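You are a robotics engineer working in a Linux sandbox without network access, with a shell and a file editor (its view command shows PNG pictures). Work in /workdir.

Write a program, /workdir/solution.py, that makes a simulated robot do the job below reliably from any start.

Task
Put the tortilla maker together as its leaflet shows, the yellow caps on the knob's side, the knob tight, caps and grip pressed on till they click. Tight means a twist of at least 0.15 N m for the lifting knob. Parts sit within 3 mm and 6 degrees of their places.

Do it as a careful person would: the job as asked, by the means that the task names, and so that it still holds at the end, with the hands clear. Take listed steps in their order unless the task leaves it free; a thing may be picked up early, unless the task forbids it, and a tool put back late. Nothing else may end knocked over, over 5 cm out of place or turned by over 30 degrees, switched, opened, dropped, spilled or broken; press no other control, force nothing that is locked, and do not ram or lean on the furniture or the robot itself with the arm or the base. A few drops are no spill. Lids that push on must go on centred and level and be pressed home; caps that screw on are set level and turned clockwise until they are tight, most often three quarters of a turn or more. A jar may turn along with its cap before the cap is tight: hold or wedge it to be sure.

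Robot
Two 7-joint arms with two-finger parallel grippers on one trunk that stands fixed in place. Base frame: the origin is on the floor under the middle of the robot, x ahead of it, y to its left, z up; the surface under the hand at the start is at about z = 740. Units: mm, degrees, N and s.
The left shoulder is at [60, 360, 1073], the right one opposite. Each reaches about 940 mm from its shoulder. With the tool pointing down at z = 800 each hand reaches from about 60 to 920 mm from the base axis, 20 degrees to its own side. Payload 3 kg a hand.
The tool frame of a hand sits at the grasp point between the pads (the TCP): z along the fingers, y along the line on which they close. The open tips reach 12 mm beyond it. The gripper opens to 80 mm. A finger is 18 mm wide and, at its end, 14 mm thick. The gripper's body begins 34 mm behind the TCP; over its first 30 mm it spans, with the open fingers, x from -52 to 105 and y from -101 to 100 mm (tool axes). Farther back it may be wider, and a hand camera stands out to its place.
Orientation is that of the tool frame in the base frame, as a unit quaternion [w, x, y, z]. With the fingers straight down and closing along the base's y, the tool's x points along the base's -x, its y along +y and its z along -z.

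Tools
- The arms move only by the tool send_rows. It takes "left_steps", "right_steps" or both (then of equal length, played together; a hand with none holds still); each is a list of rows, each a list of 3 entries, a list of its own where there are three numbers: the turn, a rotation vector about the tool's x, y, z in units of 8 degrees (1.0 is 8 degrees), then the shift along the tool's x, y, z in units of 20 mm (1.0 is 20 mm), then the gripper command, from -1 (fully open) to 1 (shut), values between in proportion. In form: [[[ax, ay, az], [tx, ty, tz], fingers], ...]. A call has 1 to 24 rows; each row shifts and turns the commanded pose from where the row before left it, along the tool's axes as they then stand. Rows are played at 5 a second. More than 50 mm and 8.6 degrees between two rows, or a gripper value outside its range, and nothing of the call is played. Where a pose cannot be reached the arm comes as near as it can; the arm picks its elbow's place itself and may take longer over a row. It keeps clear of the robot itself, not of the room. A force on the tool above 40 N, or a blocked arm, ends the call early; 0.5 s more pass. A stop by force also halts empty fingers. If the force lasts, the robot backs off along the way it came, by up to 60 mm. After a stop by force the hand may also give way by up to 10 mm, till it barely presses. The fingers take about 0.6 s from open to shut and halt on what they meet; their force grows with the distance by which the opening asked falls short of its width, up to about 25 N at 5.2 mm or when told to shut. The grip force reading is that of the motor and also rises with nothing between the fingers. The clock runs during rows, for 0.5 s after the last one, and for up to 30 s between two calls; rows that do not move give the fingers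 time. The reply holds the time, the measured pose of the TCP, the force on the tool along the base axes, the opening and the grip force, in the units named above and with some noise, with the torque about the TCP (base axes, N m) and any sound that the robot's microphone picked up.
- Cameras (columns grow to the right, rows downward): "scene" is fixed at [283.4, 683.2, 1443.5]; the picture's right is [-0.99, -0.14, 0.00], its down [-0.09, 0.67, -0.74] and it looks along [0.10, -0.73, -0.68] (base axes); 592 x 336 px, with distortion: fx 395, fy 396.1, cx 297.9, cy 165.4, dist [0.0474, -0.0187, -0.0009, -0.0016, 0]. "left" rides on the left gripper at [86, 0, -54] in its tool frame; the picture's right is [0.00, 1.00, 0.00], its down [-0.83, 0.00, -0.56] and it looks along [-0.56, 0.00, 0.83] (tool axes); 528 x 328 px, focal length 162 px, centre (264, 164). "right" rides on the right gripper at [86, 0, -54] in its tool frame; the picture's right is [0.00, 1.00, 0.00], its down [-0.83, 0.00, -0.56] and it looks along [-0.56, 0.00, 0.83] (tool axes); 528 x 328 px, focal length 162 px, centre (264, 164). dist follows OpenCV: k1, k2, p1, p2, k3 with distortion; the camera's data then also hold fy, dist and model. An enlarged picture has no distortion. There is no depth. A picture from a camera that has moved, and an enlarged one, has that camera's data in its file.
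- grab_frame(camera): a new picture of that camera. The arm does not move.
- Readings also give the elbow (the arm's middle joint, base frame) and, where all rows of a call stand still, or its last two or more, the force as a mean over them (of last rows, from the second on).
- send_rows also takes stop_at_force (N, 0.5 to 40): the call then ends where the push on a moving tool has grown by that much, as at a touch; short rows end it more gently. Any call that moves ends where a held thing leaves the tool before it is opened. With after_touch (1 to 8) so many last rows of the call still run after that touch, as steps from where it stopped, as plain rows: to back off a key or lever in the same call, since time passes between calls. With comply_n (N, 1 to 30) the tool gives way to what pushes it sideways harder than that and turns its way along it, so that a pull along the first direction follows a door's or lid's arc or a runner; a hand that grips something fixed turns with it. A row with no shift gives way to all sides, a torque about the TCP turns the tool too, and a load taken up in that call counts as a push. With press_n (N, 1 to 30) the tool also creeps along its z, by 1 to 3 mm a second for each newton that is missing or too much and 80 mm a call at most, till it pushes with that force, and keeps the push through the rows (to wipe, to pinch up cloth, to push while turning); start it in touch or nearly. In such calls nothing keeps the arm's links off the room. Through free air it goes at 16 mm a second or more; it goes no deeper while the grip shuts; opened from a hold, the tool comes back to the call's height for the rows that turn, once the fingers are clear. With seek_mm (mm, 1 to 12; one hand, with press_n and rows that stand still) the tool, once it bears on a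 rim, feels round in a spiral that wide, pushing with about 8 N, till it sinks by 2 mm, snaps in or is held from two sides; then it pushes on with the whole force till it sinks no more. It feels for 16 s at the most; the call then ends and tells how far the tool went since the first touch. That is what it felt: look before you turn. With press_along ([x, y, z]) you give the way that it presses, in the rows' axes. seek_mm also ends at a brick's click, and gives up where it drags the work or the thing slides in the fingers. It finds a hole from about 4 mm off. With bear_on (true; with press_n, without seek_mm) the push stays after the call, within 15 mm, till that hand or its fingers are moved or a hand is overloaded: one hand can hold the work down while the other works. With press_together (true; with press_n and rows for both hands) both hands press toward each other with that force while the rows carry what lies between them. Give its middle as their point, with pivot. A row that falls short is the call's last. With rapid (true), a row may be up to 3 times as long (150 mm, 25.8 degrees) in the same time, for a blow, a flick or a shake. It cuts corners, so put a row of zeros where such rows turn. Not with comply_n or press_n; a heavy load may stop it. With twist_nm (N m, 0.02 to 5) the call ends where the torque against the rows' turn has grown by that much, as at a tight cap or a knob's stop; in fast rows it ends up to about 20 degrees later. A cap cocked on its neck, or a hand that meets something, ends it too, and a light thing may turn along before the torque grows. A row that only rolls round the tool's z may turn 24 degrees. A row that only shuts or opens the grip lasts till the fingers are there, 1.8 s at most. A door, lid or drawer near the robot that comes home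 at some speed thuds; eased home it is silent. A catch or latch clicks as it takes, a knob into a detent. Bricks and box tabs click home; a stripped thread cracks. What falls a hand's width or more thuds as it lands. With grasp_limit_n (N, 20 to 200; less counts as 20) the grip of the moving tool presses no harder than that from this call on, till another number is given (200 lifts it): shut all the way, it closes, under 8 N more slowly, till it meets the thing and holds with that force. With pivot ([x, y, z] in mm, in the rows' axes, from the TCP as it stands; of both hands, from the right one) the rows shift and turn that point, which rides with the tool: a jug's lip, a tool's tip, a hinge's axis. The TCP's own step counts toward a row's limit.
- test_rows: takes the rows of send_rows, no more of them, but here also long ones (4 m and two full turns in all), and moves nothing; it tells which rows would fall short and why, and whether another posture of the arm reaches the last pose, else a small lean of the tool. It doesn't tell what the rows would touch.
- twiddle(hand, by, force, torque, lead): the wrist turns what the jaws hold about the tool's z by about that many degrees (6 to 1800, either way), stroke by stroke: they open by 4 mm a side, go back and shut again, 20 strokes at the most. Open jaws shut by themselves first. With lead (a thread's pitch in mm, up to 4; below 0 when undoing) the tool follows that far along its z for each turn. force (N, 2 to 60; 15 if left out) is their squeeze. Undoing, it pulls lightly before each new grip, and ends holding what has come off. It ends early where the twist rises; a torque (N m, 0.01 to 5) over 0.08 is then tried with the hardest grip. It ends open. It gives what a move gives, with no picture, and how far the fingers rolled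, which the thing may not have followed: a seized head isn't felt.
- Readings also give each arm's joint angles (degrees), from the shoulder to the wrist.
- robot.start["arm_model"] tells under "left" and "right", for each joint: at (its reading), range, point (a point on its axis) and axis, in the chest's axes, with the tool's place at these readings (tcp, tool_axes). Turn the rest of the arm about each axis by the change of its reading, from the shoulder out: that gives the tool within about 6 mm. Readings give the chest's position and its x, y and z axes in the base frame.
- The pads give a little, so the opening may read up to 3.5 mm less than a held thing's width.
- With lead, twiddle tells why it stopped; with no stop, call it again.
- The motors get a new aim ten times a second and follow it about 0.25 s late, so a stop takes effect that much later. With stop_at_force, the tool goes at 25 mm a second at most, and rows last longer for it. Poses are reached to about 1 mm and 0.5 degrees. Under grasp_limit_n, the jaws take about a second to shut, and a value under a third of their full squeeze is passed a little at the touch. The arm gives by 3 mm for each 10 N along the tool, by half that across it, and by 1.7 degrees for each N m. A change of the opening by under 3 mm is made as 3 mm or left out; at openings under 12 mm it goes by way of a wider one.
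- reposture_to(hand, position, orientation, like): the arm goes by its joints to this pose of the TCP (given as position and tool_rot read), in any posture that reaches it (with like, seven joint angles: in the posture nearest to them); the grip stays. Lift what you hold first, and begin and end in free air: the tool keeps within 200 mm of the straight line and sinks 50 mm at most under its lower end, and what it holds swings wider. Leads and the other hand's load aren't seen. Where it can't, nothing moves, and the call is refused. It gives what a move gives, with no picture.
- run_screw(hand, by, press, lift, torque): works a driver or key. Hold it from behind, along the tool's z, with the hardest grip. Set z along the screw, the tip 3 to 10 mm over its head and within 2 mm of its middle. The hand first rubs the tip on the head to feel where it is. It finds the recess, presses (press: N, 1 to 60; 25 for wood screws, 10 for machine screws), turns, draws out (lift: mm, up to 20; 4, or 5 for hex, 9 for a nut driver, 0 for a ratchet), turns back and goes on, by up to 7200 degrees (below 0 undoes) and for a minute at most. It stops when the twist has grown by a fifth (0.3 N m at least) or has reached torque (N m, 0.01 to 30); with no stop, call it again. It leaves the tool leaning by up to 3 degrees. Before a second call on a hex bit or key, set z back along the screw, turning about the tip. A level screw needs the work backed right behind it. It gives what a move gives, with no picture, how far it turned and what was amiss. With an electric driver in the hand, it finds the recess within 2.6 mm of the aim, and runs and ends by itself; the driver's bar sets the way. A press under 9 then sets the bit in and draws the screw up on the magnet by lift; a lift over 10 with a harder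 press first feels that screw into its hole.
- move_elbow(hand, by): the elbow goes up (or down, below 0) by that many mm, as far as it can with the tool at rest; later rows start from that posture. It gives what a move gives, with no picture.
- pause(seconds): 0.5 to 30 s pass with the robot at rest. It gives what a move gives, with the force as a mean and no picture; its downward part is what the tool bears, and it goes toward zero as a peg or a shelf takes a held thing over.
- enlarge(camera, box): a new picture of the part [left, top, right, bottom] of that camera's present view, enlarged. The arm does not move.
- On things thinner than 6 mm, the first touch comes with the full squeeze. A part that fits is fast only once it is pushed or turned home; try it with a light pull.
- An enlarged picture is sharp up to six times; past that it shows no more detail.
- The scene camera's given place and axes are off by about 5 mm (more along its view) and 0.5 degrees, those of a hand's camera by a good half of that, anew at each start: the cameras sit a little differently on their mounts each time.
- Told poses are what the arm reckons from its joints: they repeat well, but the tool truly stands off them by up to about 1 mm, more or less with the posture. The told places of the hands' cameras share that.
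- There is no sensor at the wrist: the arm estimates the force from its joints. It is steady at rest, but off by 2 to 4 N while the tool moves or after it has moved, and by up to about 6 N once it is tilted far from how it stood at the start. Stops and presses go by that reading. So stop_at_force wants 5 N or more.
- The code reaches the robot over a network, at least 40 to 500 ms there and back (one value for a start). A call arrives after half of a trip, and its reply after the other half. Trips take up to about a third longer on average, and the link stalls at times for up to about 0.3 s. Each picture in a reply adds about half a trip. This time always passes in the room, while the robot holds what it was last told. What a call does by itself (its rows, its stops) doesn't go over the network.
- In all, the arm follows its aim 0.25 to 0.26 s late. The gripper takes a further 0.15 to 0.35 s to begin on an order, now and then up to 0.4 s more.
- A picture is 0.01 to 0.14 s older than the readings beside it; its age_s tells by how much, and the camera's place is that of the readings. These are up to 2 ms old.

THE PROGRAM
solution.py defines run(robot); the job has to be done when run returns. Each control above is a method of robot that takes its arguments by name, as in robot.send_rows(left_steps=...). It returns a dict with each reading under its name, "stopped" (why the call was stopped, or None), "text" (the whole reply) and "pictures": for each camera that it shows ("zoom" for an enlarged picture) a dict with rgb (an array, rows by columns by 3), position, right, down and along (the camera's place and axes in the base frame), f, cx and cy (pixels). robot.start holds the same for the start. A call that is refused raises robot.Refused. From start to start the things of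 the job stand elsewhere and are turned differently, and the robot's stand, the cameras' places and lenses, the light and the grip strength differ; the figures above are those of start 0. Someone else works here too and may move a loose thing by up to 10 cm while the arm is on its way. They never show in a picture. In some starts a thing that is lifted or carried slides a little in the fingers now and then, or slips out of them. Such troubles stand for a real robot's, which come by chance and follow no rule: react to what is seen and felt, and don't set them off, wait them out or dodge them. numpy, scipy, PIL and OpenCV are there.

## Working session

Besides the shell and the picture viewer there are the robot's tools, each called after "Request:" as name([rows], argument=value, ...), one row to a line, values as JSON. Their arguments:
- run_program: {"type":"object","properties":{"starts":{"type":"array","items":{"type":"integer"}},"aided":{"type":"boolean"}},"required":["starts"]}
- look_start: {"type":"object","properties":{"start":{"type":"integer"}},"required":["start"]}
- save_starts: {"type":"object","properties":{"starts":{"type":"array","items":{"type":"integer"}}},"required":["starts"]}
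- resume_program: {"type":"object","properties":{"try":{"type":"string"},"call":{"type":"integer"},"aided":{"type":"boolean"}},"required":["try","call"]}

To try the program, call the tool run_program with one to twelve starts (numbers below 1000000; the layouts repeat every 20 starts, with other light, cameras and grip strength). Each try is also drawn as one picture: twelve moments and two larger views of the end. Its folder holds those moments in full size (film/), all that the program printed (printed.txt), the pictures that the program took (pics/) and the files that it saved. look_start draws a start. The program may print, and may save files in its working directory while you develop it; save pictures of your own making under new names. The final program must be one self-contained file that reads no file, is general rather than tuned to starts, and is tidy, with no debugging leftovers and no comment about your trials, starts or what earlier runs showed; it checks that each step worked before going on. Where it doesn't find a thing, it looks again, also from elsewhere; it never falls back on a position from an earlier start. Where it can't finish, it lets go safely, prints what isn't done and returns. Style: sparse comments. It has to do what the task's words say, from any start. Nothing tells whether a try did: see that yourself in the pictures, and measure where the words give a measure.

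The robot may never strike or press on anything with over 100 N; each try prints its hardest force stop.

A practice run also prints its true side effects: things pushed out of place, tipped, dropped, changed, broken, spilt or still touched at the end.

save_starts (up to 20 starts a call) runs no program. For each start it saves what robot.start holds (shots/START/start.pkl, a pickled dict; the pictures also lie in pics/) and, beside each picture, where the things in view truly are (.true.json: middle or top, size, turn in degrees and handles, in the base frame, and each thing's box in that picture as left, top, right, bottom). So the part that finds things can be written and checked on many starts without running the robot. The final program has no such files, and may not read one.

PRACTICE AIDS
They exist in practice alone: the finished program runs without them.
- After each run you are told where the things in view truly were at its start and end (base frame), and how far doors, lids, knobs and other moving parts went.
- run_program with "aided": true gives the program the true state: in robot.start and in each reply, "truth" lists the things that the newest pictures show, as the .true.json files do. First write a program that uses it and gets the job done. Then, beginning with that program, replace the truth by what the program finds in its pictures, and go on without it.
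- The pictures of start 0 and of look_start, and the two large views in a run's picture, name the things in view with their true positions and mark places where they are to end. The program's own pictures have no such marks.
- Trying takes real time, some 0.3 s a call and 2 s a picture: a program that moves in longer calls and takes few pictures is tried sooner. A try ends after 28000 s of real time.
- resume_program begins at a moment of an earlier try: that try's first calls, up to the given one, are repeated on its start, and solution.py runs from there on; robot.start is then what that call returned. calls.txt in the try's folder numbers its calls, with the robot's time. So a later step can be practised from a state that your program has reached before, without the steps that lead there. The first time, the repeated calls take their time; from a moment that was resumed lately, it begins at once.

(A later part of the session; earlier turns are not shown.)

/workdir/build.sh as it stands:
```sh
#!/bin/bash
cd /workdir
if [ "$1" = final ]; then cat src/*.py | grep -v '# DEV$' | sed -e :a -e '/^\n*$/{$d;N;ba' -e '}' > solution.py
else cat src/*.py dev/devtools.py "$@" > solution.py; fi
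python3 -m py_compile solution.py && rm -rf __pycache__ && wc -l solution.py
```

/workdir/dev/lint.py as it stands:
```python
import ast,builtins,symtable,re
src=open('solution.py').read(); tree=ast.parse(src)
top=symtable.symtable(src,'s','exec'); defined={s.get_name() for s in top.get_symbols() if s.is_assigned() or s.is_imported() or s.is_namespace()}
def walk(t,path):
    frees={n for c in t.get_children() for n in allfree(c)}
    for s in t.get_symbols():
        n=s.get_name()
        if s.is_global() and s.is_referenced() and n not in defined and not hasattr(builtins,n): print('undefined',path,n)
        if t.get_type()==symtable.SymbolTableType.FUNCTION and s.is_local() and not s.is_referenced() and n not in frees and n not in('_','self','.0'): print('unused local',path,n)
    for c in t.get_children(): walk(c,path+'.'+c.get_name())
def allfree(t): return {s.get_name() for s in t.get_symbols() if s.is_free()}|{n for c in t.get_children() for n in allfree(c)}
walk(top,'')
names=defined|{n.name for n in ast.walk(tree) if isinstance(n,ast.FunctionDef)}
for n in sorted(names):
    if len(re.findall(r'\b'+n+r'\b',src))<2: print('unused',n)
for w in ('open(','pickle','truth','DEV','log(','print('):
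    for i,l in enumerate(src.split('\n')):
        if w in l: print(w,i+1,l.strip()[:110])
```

View /workdir/runs/066_start200/film.png

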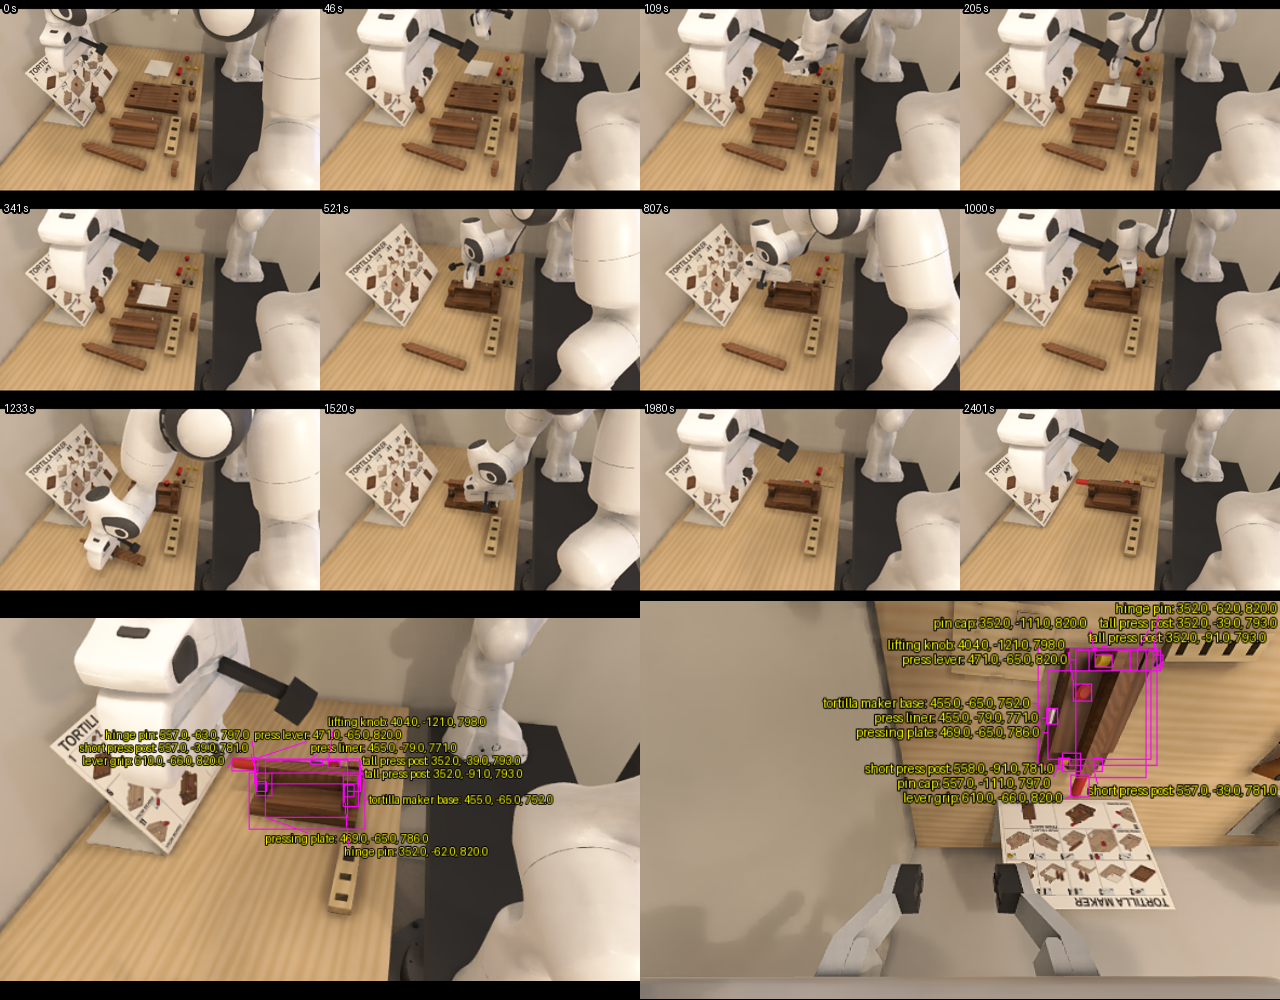

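```bash
cd /workdir && ./build.sh final && python3 dev/lint.py | grep -v "unused local"; cp solution.py dev/final_v4.py; grep -n "DEV\|open(\|pickle\|truth" solution.py | head
```

```text
2382 solution.py
log( 427 return -np.diff(np.log(self.smooth + 3), axis=2)
log( 494 image = cv2.GaussianBlur(np.log(view.smooth + 25), (0, 0), max(sigma, 0.5))
print( 2368 print(f"Setback with {name}: {error}.")
print( 2377 print(f"Not done: {', '.join(step[0] for step in todo)}.")
print( 2382 print(f"The hands are not clear yet: {error}.")
```

```bash
cd /workdir && cat src/i_skill.py
```

```text
# ---------------------------------------------------------------- handling parts

SPIRAL = np.array([0.3 * np.sqrt(k) * np.array([0, np.sin(2.4 * k), np.cos(2.4 * k)]) for k in range(18)])


def inspect(arm, thing):
    """Measures a loose part from close by, and makes sure that it and its neighbours are where they were."""
    world = arm.world
    arm.rest()
    if forget_moved(world, [arm.look(box=(0, 0, 1, 1))], thing.middle):
        raise Failed("something has been moved")
    views = [arm.look(thing.points)]
    level = grounded(thing)
    start, freedom = (thing.pose, (3, 3, 0.7, 0.5, 0.5, 3)) if level is None else (level, FLAT)
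    others = [] if thing.kind in SPURS else LOOKALIKES.get(thing.kind, [])
    fits = [refit(world, views, thing, freedom, start=start @ other) for other in [UPRIGHT] + others]
    shown = lambda T: thing.shape.edges[views[0].outline(thing.shape, T, screens_for(thing, world.things))[0], 14].sum()
    T, score = max([(fits[0][0], fits[0][1] + 0.03)] + fits[1:], key=lambda r: (r[1] - 0.4) * shown(r[0]))
    log("inspect", thing.kind, [(round(s, 2), round(shown(U))) for U, s in fits], T[:3, 3] - thing.pose[:3, 3], angle(T, thing.pose))  # DEV
    same, thing.pose = alike(thing.kind, T, thing.pose, 5, 7), T
    if score < (0.45 if same else 0.75):
        world.forget(thing)
    if score < 0.45 or not same:
        raise Failed(f"the {thing.kind} does not lie as it did")


def close_on(thing, grasp, loose=True):
    arm, world = grasp.arm, grasp.arm.world
    log("take", thing.kind, arm.side, thing.middle, grasp.cost, rotvec(grasp.tool))  # DEV
    thing.pose = grasp.start
    world.misses.append((arm, thing.pose @ grasp.tool))
    arm.other.park()
    arm.fingers(grasp.width + SLACK)
    arm.travel(raised(backed(thing.pose @ grasp.tool, 25), 25))
    if loose:
        inspect(arm, thing)
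    arm.go(backed(thing.pose @ grasp.tool, 25), 60)
    left = advance(arm, 25 * arm.aim[:3, 2], 9, 25)
    if left < 2.5 or advance(arm, left * arm.aim[:3, 2], 9, 8) < 3:
        arm.fingers(0)
    log("closed", arm.gap, arm.read("grasp_force"), arm.read("force"))  # DEV
    if not -4 < arm.gap - grasp.width < 2:
        if loose:
            world.forget(thing)
        raise Failed(f"the fingers missed the {thing.kind}")
    world.misses.pop()


def take(thing, grasp):
    arm = grasp.arm
    close_on(thing, grasp)
    arm.bear(thing)
    arm.go(raised(arm.aim, 30), 50)
    arm.rest()
    see_held(arm)


def release(arm, width):
    thing, arm.held = arm.held, None
    if thing:
        thing.pose = arm.pose @ arm.hold
    arm.fingers(width + SLACK)
    if stopped := arm.line(backed(arm.aim, 25), 60):
        raise Failed(f"the {arm.side} hand is caught ({stopped})")
    arm.aim = arm.pose
    arm.go(raised(arm.aim, 25), 100)


def see_base(world, views, kinds=("base", "short post", "tall post")):
    """Measures the base with its posts. The more of it the plate hides, the more of its pose is taken as known."""
    base, firm = world.base, [t for t in world.assembly if t.kind in kinds]
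    others, freedom = [t for t in world.things if t not in firm], (3, 3, 2, 0.3, 0.3, 3)
    for plate in world.all("plate"):
        freedom = FLAT if plate.seated else freedom if plate in world.around() else (3, 3, 0, 0, 0, 0)
    start = shift(*base.pose[:2, 3], np.median(world.heights)) @ turn(Z, heading(base.pose[:3, 0]))
    T, score = refit(world, views, joined(firm), freedom, start=start, known=others)
    if score < 0.45:
        raise Failed("the base is not where it was")
    if freedom[2]:
        world.heights.append(T[2, 3])
    world.carry(T @ inv(base.pose))


def align(arm, seat, gap, focus=None, anchor=None):
    """Brings the held part to the gap before its seat, seeing both in the same pictures.

    anchor is the mating part, a point on it, and where that point belongs on the base."""
    world, thing = arm.world, arm.held
    for limit in (1, 1, 1, 1.5, 2):
        arm.rest()
        thing.pose = arm.pose @ arm.hold
        close = [] if focus is None else [near(apply(thing.pose, focus), 26)]
        views = [arm.look(points) for points in [world.base.points, thing.points] + close]
        see_held(arm, views[1:])
        see_base(world, views)
        goal = world.base.pose @ seat @ inv(arm.hold)
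        if anchor:
            mate, point, place = anchor
            seen = refit(world, views, mate, (1, 1, 0, 0, 0, 0.3))[0]
            error = apply(inv(world.base.pose) @ seen, point) - place
            goal = shift(world.base.pose[:3, :3] @ (error - error @ unit(gap) * unit(gap))) @ goal
            log("anchor", apply(inv(world.base.pose) @ seen, point) - place)  # DEV
        if arm.room(goal) < -0.5 or arm.chain.solve(goal, passes=1)[0] is None:
            raise Failed(f"the {thing.kind} has slid too far in the fingers")
        T = shift(world.base.pose[:3, :3] @ gap) @ goal
        settled = distance(T, arm.aim) < 1.3 * limit and angle(T, arm.aim) < limit ** 2
        log("align", thing.kind, "daim", T[:3, 3] - arm.aim[:3, 3], angle(T, arm.aim), "hold", arm.hold[:3, 3], "base", world.base.pose[:3, 3], rotvec(world.base.pose))  # DEV
        arm.go(T, 30, stop_at_force=10)
        if settled:
            return
    raise Failed(f"the {thing.kind} does not hold still")


def advance(arm, way, force, speed=15):
    """Moves till the push has grown by the force. Returns how much of the way is left."""
    start, end = arm.pose, shift(way) @ arm.aim
    arm.line(end, speed, stop_at_force=force)
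    left = float((start[:3, 3] + way - arm.pose[:3, 3]) @ unit(way))
    if "on the row's line" in arm.world.state["text"]:
        arm.aim = shift(-left * unit(way)) @ end
    log("advance", way, "moved", arm.pose[:3, 3] - start[:3, 3], "left", left, arm.read("force"), bool(arm.world.state["stopped"]))  # DEV
    return left


def lower(arm, drop, force, short=2.7, spread=1.4):
    """Lowers the held part till it is at most so far short, trying a little aside where it catches."""
    goal = raised(arm.aim, -drop)
    for aside in spread * np.roll(SPIRAL, -1, axis=1):
        if aside.any():
            arm.line(shift(aside + drop * Z) @ goal, 10)
        if (drop := advance(arm, -drop * Z, force, 20 if drop > 15 else 9)) < short:
            return
    raise Failed(f"the {arm.held.kind} does not go down into its place")


def press(arm, direction, force, rows=4, **options):
    start = arm.pose  # DEV
    along = (direction @ arm.pose[:3, :3]).tolist()
    arm.world.play({arm: [arm.aim] * rows}, press_n=force, press_along=along, **options)
    log("press", options, "moved", arm.pose[:3, 3] - start[:3, 3], arm.read("force"), brief(arm.world.state))  # DEV


def check_seat(arm, thing, seat, limit=3.0, turn_limit=4.0):
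    """Looks whether a part that has been let go lies in its seat."""
    world = arm.world
    arm.rest()
    views = [arm.look(world.base.points), arm.look(thing.points)]
    see_base(world, views)
    thing.pose, score = refit(world, views, thing, (2, 2, 2, 2, 2, 2))
    goal = world.base.pose @ seat
    thing.seated = False  # DEV
    log("check", thing.kind, score, apply(inv(world.base.pose), thing.middle) - apply(seat, thing.shape.middle), rotvec(inv(goal) @ thing.pose))  # DEV
    if score < 0.45 or not alike(thing.kind, thing.pose, goal, limit, turn_limit):
        raise Failed(f"the {thing.kind} is not in its place")
    thing.seated = True


def set_down(arm, grasp):
    arm.travel(raised(grasp.goal, 25) @ inv(arm.hold))
    arm.rest()
    see_held(arm)
    arm.go(raised(grasp.goal, 6) @ inv(arm.hold), 40)
    advance(arm, -7.5 * Z, 6, 10)
    release(arm, grasp.width)


def best_of(plans):
    return min(((thing, plan) for thing, plan in plans if plan), key=lambda p: p[1].cost, default=(None, None))


def plan_clearing(world, things):
    """A loose part that keeps the hands from one of these, and a way to move it off."""
    others = [t for t in world.around() if t.kind in GRASPS and not t.seated]
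    for thing, other in itertools.product(things, others):
        if other is not thing and other.clearance(thing.points) < 40 and picks(world, thing, [other]):
            if grasp := plan_stopover(world, None, other, picks(world, other)):
                return other, grasp
    return None, None


def shoved(thing, point, way, steps=8):
    """The poses that a part on the table goes through while a point of it is moved along the way."""
    poses = [thing.pose]
    for at in np.linspace(point, point + way, steps, endpoint=False):
        lever = (at - apply(poses[-1], thing.shape.middle)) * (1, 1, 0)
        spin = np.cross(lever, way / steps)[2] / (lever @ lever + (thing.shape.size / 4) ** 2)
        poses.append(shift(at + way / steps) @ turn(Z, np.degrees(spin)) @ shift(-at) @ poses[-1])
    return poses


def ways_out(world, thing):
    """The pushes that best open a part to the fingers, each as its worth, a point of the part and a way."""
    if thing.kind == "lever" and abs(thing.pose[2, 0]) > 0.55:  # from its narrow side, a rising push rolls it over
        return [(0, thing.middle, s * unit(np.cross(thing.pose[:3, 1], Z)) + 3 * Z) for s in (-10, 10)]
    sizes, found = thing.shape.hi - thing.shape.lo, []
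    spots = [0] if sizes.max() < 60 else [0, -sizes.max() / 3, sizes.max() / 3]
    for spot, length, a in itertools.product(spots, (15, 30, 45, 70, 130), range(0, 360, 15)):
        point, way = thing.middle + spot * thing.pose[:3, sizes.argmax()], length * turn(Z, a)[:3, 0]
        poses = shoved(thing, point, way)
        rooms = [leeway(world, thing, T) for T in poses]
        if min(rooms) > min(rooms[0], 2) - 1.5 and abs(unit(point - thing.middle) @ unit(way)) < 0.6:
            found.append((min(rooms[-1], 32) - length / 10, point, way, Thing(thing.kind, poses[-2])))
    found = [(worth + 4 * min(len(picks(world, moved, [thing])), 10), point, way)
             for worth, point, way, moved in sorted(found, key=lambda f: f[0])[-80:]]
    return sorted(found, key=lambda f: f[0])[-25:]


def rake(world, thing):
    """Frees a part that the fingers can't get around: pushes it from behind, or else draws it under the fingertips."""
    points, options = thing.points - thing.middle * (1, 1, 0), []
    foot, top = points[:, 2].min(), points[np.linalg.norm(points[:, :2], axis=1) < 20, 2].max()
    ways = ways_out(world, thing)
    for (worth, point, way), arm, yaw, pitch in itertools.product(ways, world.arms.values(), range(0, 360, 30), (0, 12, -12)):
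        heights = [top] if way[2] else [foot + 5, foot + 0.6 * (top - foot)]
        touches = [(0, height, 2 * k + 3 * bool(yaw % 90)) for k, height in enumerate(heights)]
        touches += [(0, top + 2, 10), (5, top + 2, 14)] * np.allclose(point, thing.middle)
        for ahead, height, cost in touches:
            T = backed(pinch(np.r_[point[:2], height] + ahead * unit(way), heading(way) + yaw, pitch), 11)
            options.append((cost + abs(pitch) / 4 + 12 * world.repeats(arm, T) - worth, arm, T, way, height > top))
    for _, arm, T, way, on_top in sorted(options, key=lambda o: o[0]):
        start = T
        while not on_top and (lack := 4 - thing.clearance(apply(start, hand_shape(0).skin))) > 1.5:
            start, way = shift(-lack * unit(way)) @ start, way + lack * unit(way)
        if all(arm.effort(shift(step) @ start, 0, [thing]) < 7 for step in (0 * Z, way, way / 2, 40 * Z)):
            log("rake", thing.kind, thing.middle, way, on_top, arm.side, start[:3, 3], rotvec(T), _)  # DEV
            world.misses.append((arm, T))
            arm.other.park()
            arm.fingers(0)
            arm.travel(raised(start, 30))
            advance(arm, -(30 + 6 * on_top) * Z, 6, 12)
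            arm.line(raised(arm.aim, -2 * on_top), 10)
            arm.line(shift(way) @ arm.aim, 20, stop_at_force=14 if on_top else 7)
            return arm.go(raised(arm.aim, 45), 60)


def draw_base_near(world, x=630):
    """Draws the base toward the robot by a post, as far as x, so that the hands get at its far end."""
    posts = [t for t in world.assembly if "post" in t.kind]
    way = min(world.base.pose[0, 3] - x, world.base.points[:, 0].min() - world.area[0, 0])
    while way > 15 and min(t.clearance(world.base.points - (way + 5) * X) for t in world.around(world.assembly)) < 3:
        way -= 5
    if way <= 15 or not posts:
        return
    post = min(posts, key=lambda t: t.pose[0, 3])
    grasp = cheapest(picks(world, post), [shift(-way * X) @ post.pose], lambda g, goal: strain(g, goal, world.assembly))
    if not grasp:
        return
    close_on(post, grasp, loose=False)
    left = advance(grasp.arm, -way * X, 22, 25)
    world.carry(shift((left - way) * X))
    release(grasp.arm, grasp.width)
    grasp.arm.rest()
    see_base(world, [grasp.arm.look(world.base.points)])


def fetch(world, task):
    """Picks up a part and brings it before one of its seats. Returns the grasp and that seat."""
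    for _ in range(5):
        on_base = [t for t in world.loose(task.kind) if world.base.is_within(25, np.r_[t.middle[:2], TABLE])]
        options = {thing: picks(world, thing) for thing in on_base or world.loose(task.kind)}
        thing, grasp = best_of((t, plan_placing(world, task, t, grasps)) for t, grasps in options.items())
        limit = grasp.cost - 3 if grasp else np.inf
        moved, move = best_of((t, plan_stopover(world, task, t, grasps, limit))
                              for t, grasps in options.items() if grasps and limit > 10)
        if not grasp and not move:
            moved, move = plan_clearing(world, options)
        if move:
            take(moved, move)
            set_down(move.arm, move)
        elif grasp:
            seat = inv(world.base.pose) @ grasp.goal
            take(thing, grasp)
            grasp.arm.travel(world.base.pose @ shift(task.entry) @ seat @ inv(grasp.arm.hold))
            grasp.arm.entry = grasp.arm.aim
            return grasp, seat
        else:
            break
    for thing, grasps in options.items():
        if not grasps and thing.middle[0] > world.base.points[:, 0].max() and world.base.is_within(90, thing.middle):
            draw_base_near(world, max(480, world.base.pose[0, 3] - 80))
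        if not picks(world, thing):
            rake(world, thing)
        world.forget(thing)
    raise Failed(f"no way to bring the {task.kind} to its place" if options else f"the {task.kind} is nowhere to be seen")
```

```bash
cd /workdir && cat src/j_steps.py
```

```text
# ---------------------------------------------------------------- the leaflet's steps

ROLLS = [turn(X, a) for a in (0, -12, 12, -24, 24)]
HINGES = {"plate": (103, 57), "lever": (-103, 80)}
LEVELS = {"plate": 24, "lever": 69}
FAR_ENDS = {"plate": (55, -51, 0), "lever": (0, 155, 0)}
PUSH_FITS = {"cap": (18, 11.5), "grip": (60, 24)}  # length, and how far it goes over its mate
STUD = shift(55, -51, 44)


def fit_liner(world):
    grasp, seat = fetch(world, Task("liner", [shift(0, 0, 20)], 25 * Z))
    arm, thing = grasp.arm, grasp.arm.held
    align(arm, seat, 10 * Z)
    nudge(arm, arm.aim)
    lower(arm, 9.5, 6, spread=2.2)
    centre, square = arm.aim, 1.4 * np.array([(1, 1, 0), (1, -1, 0), (-1, -1, 0), (-1, 1, 0), (0, 0, 0)])
    for corner in square:  # its far edge may lie on the rim unfelt
        arm.line(shift(world.base.pose[:3, :3] @ corner) @ centre, 5, stop_at_force=10)
    release(arm, grasp.width)
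    check_seat(arm, thing, seat, 2, 1.2)


def fit_post(world, kind, y):
    holes = [shift(x, y, 8) for x in (-26, 26)]
    holes = [hole for hole in holes if all(distance(world.base.pose @ hole, t.pose) > 5 for t in world.assembly)]
    for hole in holes:
        if post := started(world, kind, hole, Z, 2):
            post.pose, post.seated = world.base.pose @ hole, True
            return
    grasp, seat = fetch(world, Task(kind, [hole @ twin for hole in holes for twin in twins(kind)], 36 * Z, (0, 0, 18)))
    arm, thing = grasp.arm, grasp.arm.held
    align(arm, seat, 20 * Z, (0, 0, 0))
    if advance(arm, -23 * Z, 7, 10) > 5:
        press(arm, -Z, 15, seek_mm=2)
    release(arm, grasp.width)
    check_seat(arm, thing, seat, 3.5)
    thing.pose = world.base.pose @ seat


def nudge(arm, goal):
    """A very small level move, repeated till the readings show it."""
    for _ in range(5):
        way, twist = (goal - arm.pose)[:3, 3] * (1, 1, 0), rotvec(goal @ inv(arm.pose))[2]
        way[np.abs(way) < 0.3] = 0
        if not way.any() and abs(twist) < 0.2:
            break
        arm.go(shift(arm.aim[:3, 3] + 0.7 * way) @ turn(Z, 0.8 * twist) @ shift(-arm.aim[:3, 3]) @ arm.aim, 15, stop_at_force=10)


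def see_hinge(arm, thing):
    """Measures how the plate or the lever lies between its posts, by its long edges and its end. Returns how well they show."""
    world, (y, z), gauge = arm.world, HINGES[thing.kind], joined([thing])
    edges = gauge.shape.edges
    gauge.shape.edges = edges[(np.abs(edges[:, 4]) > 0.9) | (edges[:, 1] / y > 1.1)]
    end, inward = apply(world.base.pose, [(0, y + way * np.sign(y), z + 15) for way in (15, -18)])
    peer(arm, inward, world.base.middle)  # from here the end shows against the table
    views = [arm.look(world.base.points), arm.look(near(end, 42))]
    see_base(world, views)
    across = (inv(world.base.pose) @ thing.pose)[0, 3]
    starts = [world.base.pose @ shift(across, along, LEVELS[thing.kind]) for along in (0, -4, 4, -8, 8)]
    fits = [refit(world, views, gauge, FLAT, start=start, known=world.around([thing])) for start in starts]
    thing.pose, score = max(fits, key=lambda r: r[1])
    return score


def see_lie(arm, thing):
    """Measures how the plate or the lever lies on the base itself, whose posts may lean. Returns how well it shows."""
    world = arm.world
    peer(arm, *apply(world.base.pose, [125 * Z, 125 * Y, -125 * Y]))
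    views = [arm.look(apply(world.base.pose, [(-90, y, 24), (90, y, 24), (0, y, 98), (0, 0, 24)])) for y in (-130, 130)]
    see_base(world, views, ["base"])
    seat = world.base.pose @ shift(LEVELS[thing.kind] * Z)
    starts = [seat @ shift(along * Y) @ turn(Z, yaw) for along in (0, -3.5, 3.5) for yaw in (0, -1, 1)]
    fits = [refit(world, views, thing, FLAT, start=start) for start in starts]
    thing.pose, score = max(fits, key=lambda r: r[1] - 0.006 * distance(r[0], seat))
    return score


def true_up(world, kind, see=see_lie):
    """Sets the plate or the lever straight, with its hole on the hinge's line."""
    thing, seat = world.all(kind)[0], shift(LEVELS[kind] * Z)
    grasp = easiest(world, thing)
    arm, marks = grasp.arm, np.array([HINGES[kind][0] * Y, FAR_ENDS[kind]])
    arm.other.park()
    for limit in (1, 1, 1, 1.25, 1.6, np.inf):
        score = see(arm, thing)
        at_hinge, at_end = apply(inv(world.base.pose @ seat) @ thing.pose, marks) - marks
        log("true_up", thing.kind, score, at_hinge, at_end)  # DEV
        if max(abs(at_hinge[0]) / 2, abs(at_hinge[1]) / 0.5, np.linalg.norm(at_end) / 1.2) < limit:
            break
        close_on(thing, dataclasses.replace(grasp, start=thing.pose), loose=False)
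        along = (inv(thing.pose) @ arm.pose - grasp.tool)[1, 3]  # across, the fingers have centred the part
        nudge(arm, world.base.pose @ seat @ shift(along * Y) @ grasp.tool)
        release(arm, grasp.width)
        thing.pose = world.base.pose @ seat
    if score < 0.4 or np.linalg.norm([at_hinge, at_end], axis=1).max() > 2.8:
        raise Failed(f"the {kind} does not lie straight")


def fit_plate(world):
    """The plate only just fits between the posts, so it passes the tall ones at a distance and the short ones leaning on the tall."""
    grasp, seat = fetch(world, Task("plate", [shift(LEVELS["plate"] * Z)], 90 * Z))
    arm, thing = grasp.arm, grasp.arm.held
    hover = lambda *offset: arm.go(world.base.pose @ shift(offset) @ seat @ inv(arm.hold), 12)
    align(arm, seat, 84 * Z, (0, 100, 30))
    for y, height in ((4.5, 84), (-2, 62)):
        hover(0, y, height)
        lower(arm, 22, 8)
    for x in (0, 1.8, -1.8, 3.4, -3.4):  # a bar that lands on a post tips the plate in the fingers, unfelt
        hover(x, -0.4, 37)
        advance(arm, -15 * Z, 8)
        arm.rest()
        see_held(arm)
        log("bar", x, apply(inv(world.base.pose @ seat) @ thing.pose, 100 * Y))  # DEV
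        if apply(inv(world.base.pose @ seat) @ thing.pose, 100 * Y)[2] < 26:
            break
    else:
        raise Failed("the plate does not go between the posts")
    lower(arm, 16, 12)
    advance(arm, -9 * Z, 9, 10)
    release(arm, grasp.width)
    check_seat(arm, thing, seat, 6, 2)


def fit_lever(world):
    grasp, seat = fetch(world, Task("lever", [shift(LEVELS["lever"] * Z)], 43 * Z))
    arm, thing = grasp.arm, grasp.arm.held
    align(arm, seat, 35 * Z, (0, -103, 5))
    lower(arm, 29, 8)
    advance(arm, -9 * Z, 8, 10)
    release(arm, grasp.width)
    check_seat(arm, thing, seat, 6, 2)


def thread_pin(arm, pin, seat):
    """Feeds the pin in short steps, following the base, and tries a little aside where it catches on a rim."""
    world = arm.world
    offset = (inv(world.base.pose) @ arm.aim @ arm.hold)[:3, 3] - seat[:3, 3]
    out, centre, catches = offset[0], offset * (0, 1, 1), 0

    def feed(out):
        arm.line(world.base.pose @ shift(out * X + centre + SPIRAL[catches]) @ seat @ inv(arm.hold), 10, stop_at_force=6)
        f, st, b = arm.read("force"), bool(world.state["stopped"]), world.base.pose  # DEV
        pin.pose = arm.pose @ arm.hold
        see_base(world, [arm.look(world.base.points)])
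        rel = inv(world.base.pose @ shift(seat[:3, 3])) @ pin.pose  # DEV
        log("feed", out, catches, "head", rel[:3, 3], "F", f @ b[:3, :3], st, "base", apply(inv(b) @ world.base.pose, seat[:3, 3]) - seat[:3, 3], angle(b, world.base.pose))  # DEV
        return (inv(world.base.pose) @ pin.pose)[0, 3] - seat[0, 3]

    while catches < (len(SPIRAL) if out < -14 else 5):
        if catches:
            feed(out - 2.5)
        aim, hold = min(out + 6, 0.7), arm.hold
        out = max(out, feed(aim))
        if -64 < out < -58 and not catches:
            see_held(arm)
            log("midway", angle(arm.hold, hold), (arm.hold - hold)[:3, 3])  # DEV
            if angle(arm.hold, hold) > 15:
                raise Failed("the pin has missed the hole")
            arm.hold = hold
        if out < aim - 3:
            catches += 1
        elif aim > 0:
            return
        else:
            centre, catches = np.clip(0.9 * (centre + SPIRAL[catches]), -1.5, 1.5), 0
    if out < -45:  # farther in, it is let go to find its own line
        raise Failed("the pin does not go through")


def nearest(world, point):
    """The fitted part that is closest to a point of the base."""
    return min((t for t in world.assembly if t.seated), key=lambda t: np.linalg.norm(t.middle - apply(world.base.pose, point)))


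def post_anchor(world, side, y, z):
    post, hole = nearest(world, (26 * side, y, 45)), np.array([36 * side, y, z])
    return post, apply(inv(post.pose) @ world.base.pose, hole), hole


def fit_pin(world, hinge):
    y, z = HINGES[hinge]
    seat = shift(-54, y, z)
    true_up(world, hinge, see_hinge)
    if pin := started(world, "pin", seat, -X, 72):
        grasp = easiest(world, pin)
        close_on(pin, grasp, loose=False)
        seat[:3, :3] = (inv(world.base.pose) @ pin.pose)[:3, :3]
        grasp.arm.bear(pin, world.base.pose @ shift(-100 * X) @ seat @ grasp.tool)
    else:
        unseen = lambda grasp, goal: 25 * hides_tip(grasp.arm, inv(grasp.tool))
        grasp, seat = fetch(world, Task("pin", [seat @ roll for roll in ROLLS], -100 * X, extra=unseen))
        pin = grasp.arm.held
        align(grasp.arm, seat, -93 * X, (103, 0, 0), post_anchor(world, -1, y, z))
    thread_pin(grasp.arm, pin, seat)
    release(grasp.arm, grasp.width)
    check_seat(grasp.arm, pin, seat, 4.5)


def best_stroke(arm, goal):
    """The yaw at which the hand best begins its clockwise strokes on the knob, and how long they can be."""
    knobs, yaws = arm.world.all("knob"), range(360, 0, -10)
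    poses = [goal @ backed(pinch(GRASPS["knob"][0][0], yaw), 4) for yaw in yaws]
    rolls = [arm.chain.solve(T, passes=1)[0][6] if arm.effort(T, 28 + SLACK, knobs) < 12 else np.nan for T in poses]
    unbroken = np.abs(np.diff(rolls * 2)) < 25
    ways = [10 * int(np.cumprod(unbroken[k:k + 13]).sum()) - 20 for k in range(len(yaws))]
    way, _, yaw = max((way, -abs(np.nan_to_num(roll) + 55), yaw - 10) for way, roll, yaw in zip(ways, rolls, yaws))
    return yaw, way


def tighten(arm, turns):
    """Screws the knob down in strokes till the fingers feel a lasting twist against them."""
    world, top = arm.world, arm.aim
    way = best_stroke(arm, world.base.pose @ STUD)[1]
    idle, felt = [arm.read("wrist_torque")[2]], [0.0]

    def roll(degrees, step, **options):
        path = between(arm.aim, backed(arm.aim, -degrees / 200) @ turn(Z, degrees), int(np.ceil(abs(degrees) / step)))
        world.play({arm: path}, **options)
        return arm.read("wrist_torque")[2] - np.mean(idle)

    for turned in np.arange(0, turns + 3, way / 360):
        if turned < turns - 1.5:
            roll(way, 22 if turned else 8, twist_nm=0.35)
        while turned >= turns - 1.5 and angle(arm.aim, top) < way - 20:
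            felt.append(roll(15, 8))
            if felt[-1] > 0.2 or np.mean(felt[-2:]) > 0.13:
                twist = np.mean([roll(1.5, 1) for _ in range(8)])
                log("twist", turned, turns, np.array(felt[-3:]), twist, np.mean(idle))  # DEV
                if twist > 0.18:
                    return
        arm.fingers(28 + SLACK)
        roll(-angle(arm.aim, top), 22)
        top = backed(top, -way / 360 * (turned < turns))
        arm.go(top)
        idle.append(arm.read("wrist_torque")[2])
        arm.fingers(0)
        if not 24 < arm.gap < 30:
            break
    raise Failed("the knob does not get tight")


def started(world, kind, seat, direction, reach):
    """The loose part, if any, that is on its way into the seat already. It is taken to be in line with that seat."""
    for thing in world.loose(kind):
        out = (inv(world.base.pose) @ thing.pose - seat)[:3, 3] @ direction
        in_line = world.base.pose @ shift(max(out, 0) * direction) @ seat
        if out < reach and alike(kind, thing.pose, in_line, 9, 15):
            thing.pose = in_line
            return thing
    return None


def fit_knob(world):
    goal, plate = world.base.pose @ STUD, world.all("plate")[0]
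    strokes = {arm: best_stroke(arm, goal) for arm in world.arms.values()}
    log("strokes", list(strokes.values()))  # DEV

    def begins_stroke(grasp, pose):
        yaw, way = strokes[grasp.arm]
        return way > 40 and angle(pose @ grasp.tool, goal @ pinch((0, 0, 0), yaw)) < 5

    if knob := started(world, "knob", STUD, Z, 9):
        arm = max(strokes, key=lambda a: strokes[a][1])
        close_on(knob, Grasp(arm, pinch((0, 0, 24), strokes[arm][0]), 28, 0, start=shift(knob.pose[:3, 3] - goal[:3, 3]) @ goal))
    else:
        grasp, seat = fetch(world, Task("knob", [STUD @ turn(Z, a) for a in range(0, 360, 10)], 30 * Z, filter=begins_stroke))
        arm, knob = grasp.arm, grasp.arm.held
        align(arm, seat, 16 * Z, (0, 0, -5), (plate, (55, -51, 31), (55, -51, 55)))
        lower(arm, 13, 6, 5.5)
        knob.pose, arm.held = arm.pose @ arm.hold, None
    tighten(arm, knob.pose[2, 3] - (world.base.pose @ STUD)[2, 3])
    knob.pose = goal
    release(arm, 28)
    arm.rest()
    plate.pose = refit(world, [arm.look(plate.points)], plate, FLAT)[0]
    knob.pose = plate.pose @ raised(STUD, -LEVELS["plate"])
    check_seat(arm, knob, inv(world.base.pose) @ knob.pose, 3.5, 6)
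    knob.pose = world.base.pose @ STUD


def best_prop(arm, point, direction, beside, tilts=(0, 15, 30, 42)):
    """The cost of pushing on a point with the side of the shut fingers, and the pose for it."""
    options = []
    for sense, tilt, roll in itertools.product((1, -1), tilts, span(30, 15)):
        T = shift(point) @ turn(direction, roll) @ pinch((0, 0, 0), heading(sense * direction), -sense * tilt)
        T = T @ shift(9 * sense, 0, -10 if tilt else -4)
        cost = arm.effort(shift(-5 * direction) @ T, 0, beside=beside) + ((tilt - 15) / 15) ** 2 + (roll / 20) ** 2
        if np.isfinite(cost):
            cost += np.mean([arm.effort(raised(shift(-12 * direction) @ T, height), 0, beside=beside) for height in (0, 40)])
        options.append((cost, T))
    return min(options, key=lambda o: o[0])


def prop(arm, point, direction, **options):
    """Sets the shut fingers against a point."""
    cost, T = best_prop(arm, point, direction, arm.other.read("joint angles"), **options)
    if np.isinf(cost):
        raise Failed(f"no way for the {arm.side} hand to push")
    arm.fingers(0)
    arm.travel(shift(-12 * direction) @ T)
    advance(arm, 13 * direction, 6, 10)


def squeeze(arm, direction):
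    """Presses both hands toward each other, harder and harder, till what lies between them snaps."""
    world, helper = arm.world, arm.other
    apart = distance(arm.pose, helper.pose)
    for _ in range(16):
        pushes = np.array([-arm.read("force"), helper.read("force")]) @ direction
        log("squeeze", pushes, apart - distance(arm.pose, helper.pose), arm.read("force"))  # DEV
        if "snap" in world.heard or pushes.min() > 29 or pushes.max() > 34 or distance(arm.pose, helper.pose) < apart - 12:
            break
        if SKIP and arm.gap > 5 and pushes.min() > 6: break  # DEV
        uneven = np.clip(0.15 * (pushes[1] - pushes[0]), -1.5, 1.5)
        steps = {arm: uneven + 1.8, helper: uneven - 1.8}
        world.play({hand: between(hand.aim, shift(step * direction) @ hand.aim, 2) for hand, step in steps.items()})
    world.play({hand: between(hand.aim, hand.pose, 5) for hand in (arm, helper)})


def withdraw(arm, direction):
    arm.go(shift(-8 * direction) @ arm.aim, 30)
    arm.go(raised(shift(-12 * direction) @ arm.aim, 45), 80)


def push_fit(world, kind, seat, anchor, mate, back):
    """Slides a cap or the grip onto its mate and presses it home, while the other hand backs the mate."""
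    length, depth = PUSH_FITS[kind]
    out, costs = seat[:3, 0], {}
    inward = -world.base.pose[:3, :3] @ out
    if any(t.seated and distance(t.pose, world.base.pose @ seat) < 8 for t in world.all(kind)):
        return

    def backing(grasp, goal):
        q = grasp.arm.chain.solve(goal @ grasp.tool)[0]
        key = (grasp.arm, *np.round(q / 10))
        if key not in costs:
            costs[key] = best_prop(grasp.arm.other, apply(mate.pose, back), -inward, q)[0]
        return costs[key]

    world.heard = ""
    if thing := started(world, kind, seat, out, depth - 3):
        grasp = easiest(world, thing, backing)
        arm = grasp.arm
        close_on(thing, grasp, loose=False)
        arm.hold = inv(arm.aim) @ thing.pose
        prop(arm.other, apply(mate.pose, back), -inward)
    else:
        grasp, seat = fetch(world, Task(kind, [seat @ roll for roll in ROLLS], (depth + 20) * out, extra=backing))
        arm, thing = grasp.arm, grasp.arm.held
        prop(arm.other, apply(mate.pose, back), -inward)
        align(arm, seat, (depth + 12) * out, (-8, 0, 0), anchor)
        slide_on(arm, inward, depth)
    thing.pose, arm.held = arm.pose @ arm.hold, None
    squeeze(arm, inward)
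    thing.pose, thing.seated = world.base.pose @ seat, "snap" in world.heard
    release(arm, grasp.width)
    if not thing.seated:
        prop(arm, apply(thing.pose, (length + 2) * X), inward, tilts=[0])
        squeeze(arm, inward)
        thing.seated = "snap" in world.heard
        withdraw(arm, inward)
    withdraw(arm.other, -inward)
    arm.other.park()
    if not thing.seated:
        raise Failed(f"the {kind} did not click")
    arm.rest()
    see_base(world, [arm.look(world.base.points)])


def slide_on(arm, inward, depth):
    """From 12 mm before the mate's end, slides the held part over it, trying a little aside where it catches."""
    start, axes, backed_at = shift(9 * inward) @ arm.aim, (arm.aim @ arm.hold)[:3, :3], arm.other.pose
    for aside in 1.8 * SPIRAL:
        arm.go(shift(axes @ aside) @ start, 15)
        left = advance(arm, (depth + 0.5) * inward, 7, 8) + (arm.other.pose - backed_at)[:3, 3] @ inward
        if left < depth / 2 - 2:
            return
    raise Failed(f"the {arm.held.kind} does not go on")


def fit_cap(world, hinge):
    y, z = HINGES[hinge]
    push_fit(world, "cap", shift(37.5, y, z), post_anchor(world, 1, y, z), nearest(world, (-3, y, z)), (0, 0, 0))


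def fit_grip(world):
    lever = world.all("lever")[0]
    push_fit(world, "grip", shift(0, 125, 80) @ turn(Z, 90), (lever, (0, 149, 11), (0, 149, 80)), lever, (0, -118, 11))


def get_ready(world):
    for arm in world.arms.values():
        arm.park()
        arm.calibrate()
    survey(world, afresh=True)


TRIES = 12
STEPS = [
    ("finding the parts", get_ready),
    ("the liner", fit_liner),
    ("the first short post", fit_post, "short post", 103),
    ("drawing the base into reach", draw_base_near),
    ("the second short post", fit_post, "short post", 103),
    ("the first tall post", fit_post, "tall post", -103), ("the second tall post", fit_post, "tall post", -103),
    ("drawing the base into reach", draw_base_near),
    ("the plate", fit_plate), ("the plate's pin", fit_pin, "plate"),
    ("the knob", fit_knob), ("straightening the plate", true_up, "plate"),
    ("the lever", fit_lever), ("the lever's pin", fit_pin, "lever"),
    ("the first cap", fit_cap, "plate"), ("the second cap", fit_cap, "lever"),
    ("the grip", fit_grip), ("straightening the lever", true_up, "lever"),
]


def put_away(arm):
    """Draws a held part back from the work and lays it on the table."""
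    world, thing = arm.world, arm.held
    if arm.entry is not None and arm.line(arm.entry, 15, stop_at_force=7):
        return release(arm, arm.gap)
    grasp = Grasp(arm, inv(arm.hold), arm.gap, 0, goal=arm.origin)
    try:
        return set_down(arm, plan_stopover(world, None, thing, [grasp]) or grasp)
    except Failed:
        log("put_away", traceback.format_exc())  # DEV
        if not arm.held:
            raise
    spot = (free_spots(world, thing) + [apply(arm.origin, thing.shape.middle)])[0]
    arm.travel(shift(*(spot - arm.aim[:3, 3])[:2], TABLE + min(thing.shape.size + 20, 150) - arm.aim[2, 3]) @ arm.aim)
    advance(arm, (TABLE + 14 - arm.aim[2, 3]) * Z, 6, 15)
    return release(arm, arm.gap)


def retire(arm):
    if arm.held:
        put_away(arm)
    arm.park()


def clear_hands(world):
    """Frees both hands and takes them away from the work."""
    first, second = sorted(world.arms.values(), key=lambda a: a.held is not None)
    for arm in (first, second):
        arm.line(arm.pose, 30)
        if not arm.held and arm.room(arm.pose) < 14:
            release(arm, arm.gap if arm.opening == 0 and arm.gap > 3 else arm.opening - SLACK)
    try:
        retire(first)
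    finally:
        retire(second)


def persist(world, name, step, *arguments):
    """Tries a step several times, clearing the hands and looking over the table anew in between. Returns whether it worked."""
    for attempt in range(TRIES):
        try:
            if attempt:
                clear_hands(world)
            if attempt and step is not get_ready:
                survey(world)
            step(world, *arguments)
            return True
        except (Failed, world.robot.Refused) as error:
            print(f"Setback with {name}: {error}.")
            failed(world, error, attempt)  # DEV
    return False


def run(robot):
    robot = dev_robot(robot)  # DEV
    world, todo = World(robot), list(STEPS)
    todo = dev_restore(world)  # DEV
    checkpoint(world, len(STEPS) - len(todo))  # DEV
    while todo and persist(world, *todo[0]):
        todo.pop(0)
        checkpoint(world, len(STEPS) - len(todo))  # DEV
    if todo:
        print(f"Not done: {', '.join(step[0] for step in todo)}.")
    for _ in range(3):
        try:
            return clear_hands(world)
        except (Failed, robot.Refused) as error:
            print(f"The hands are not clear yet: {error}.")
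```

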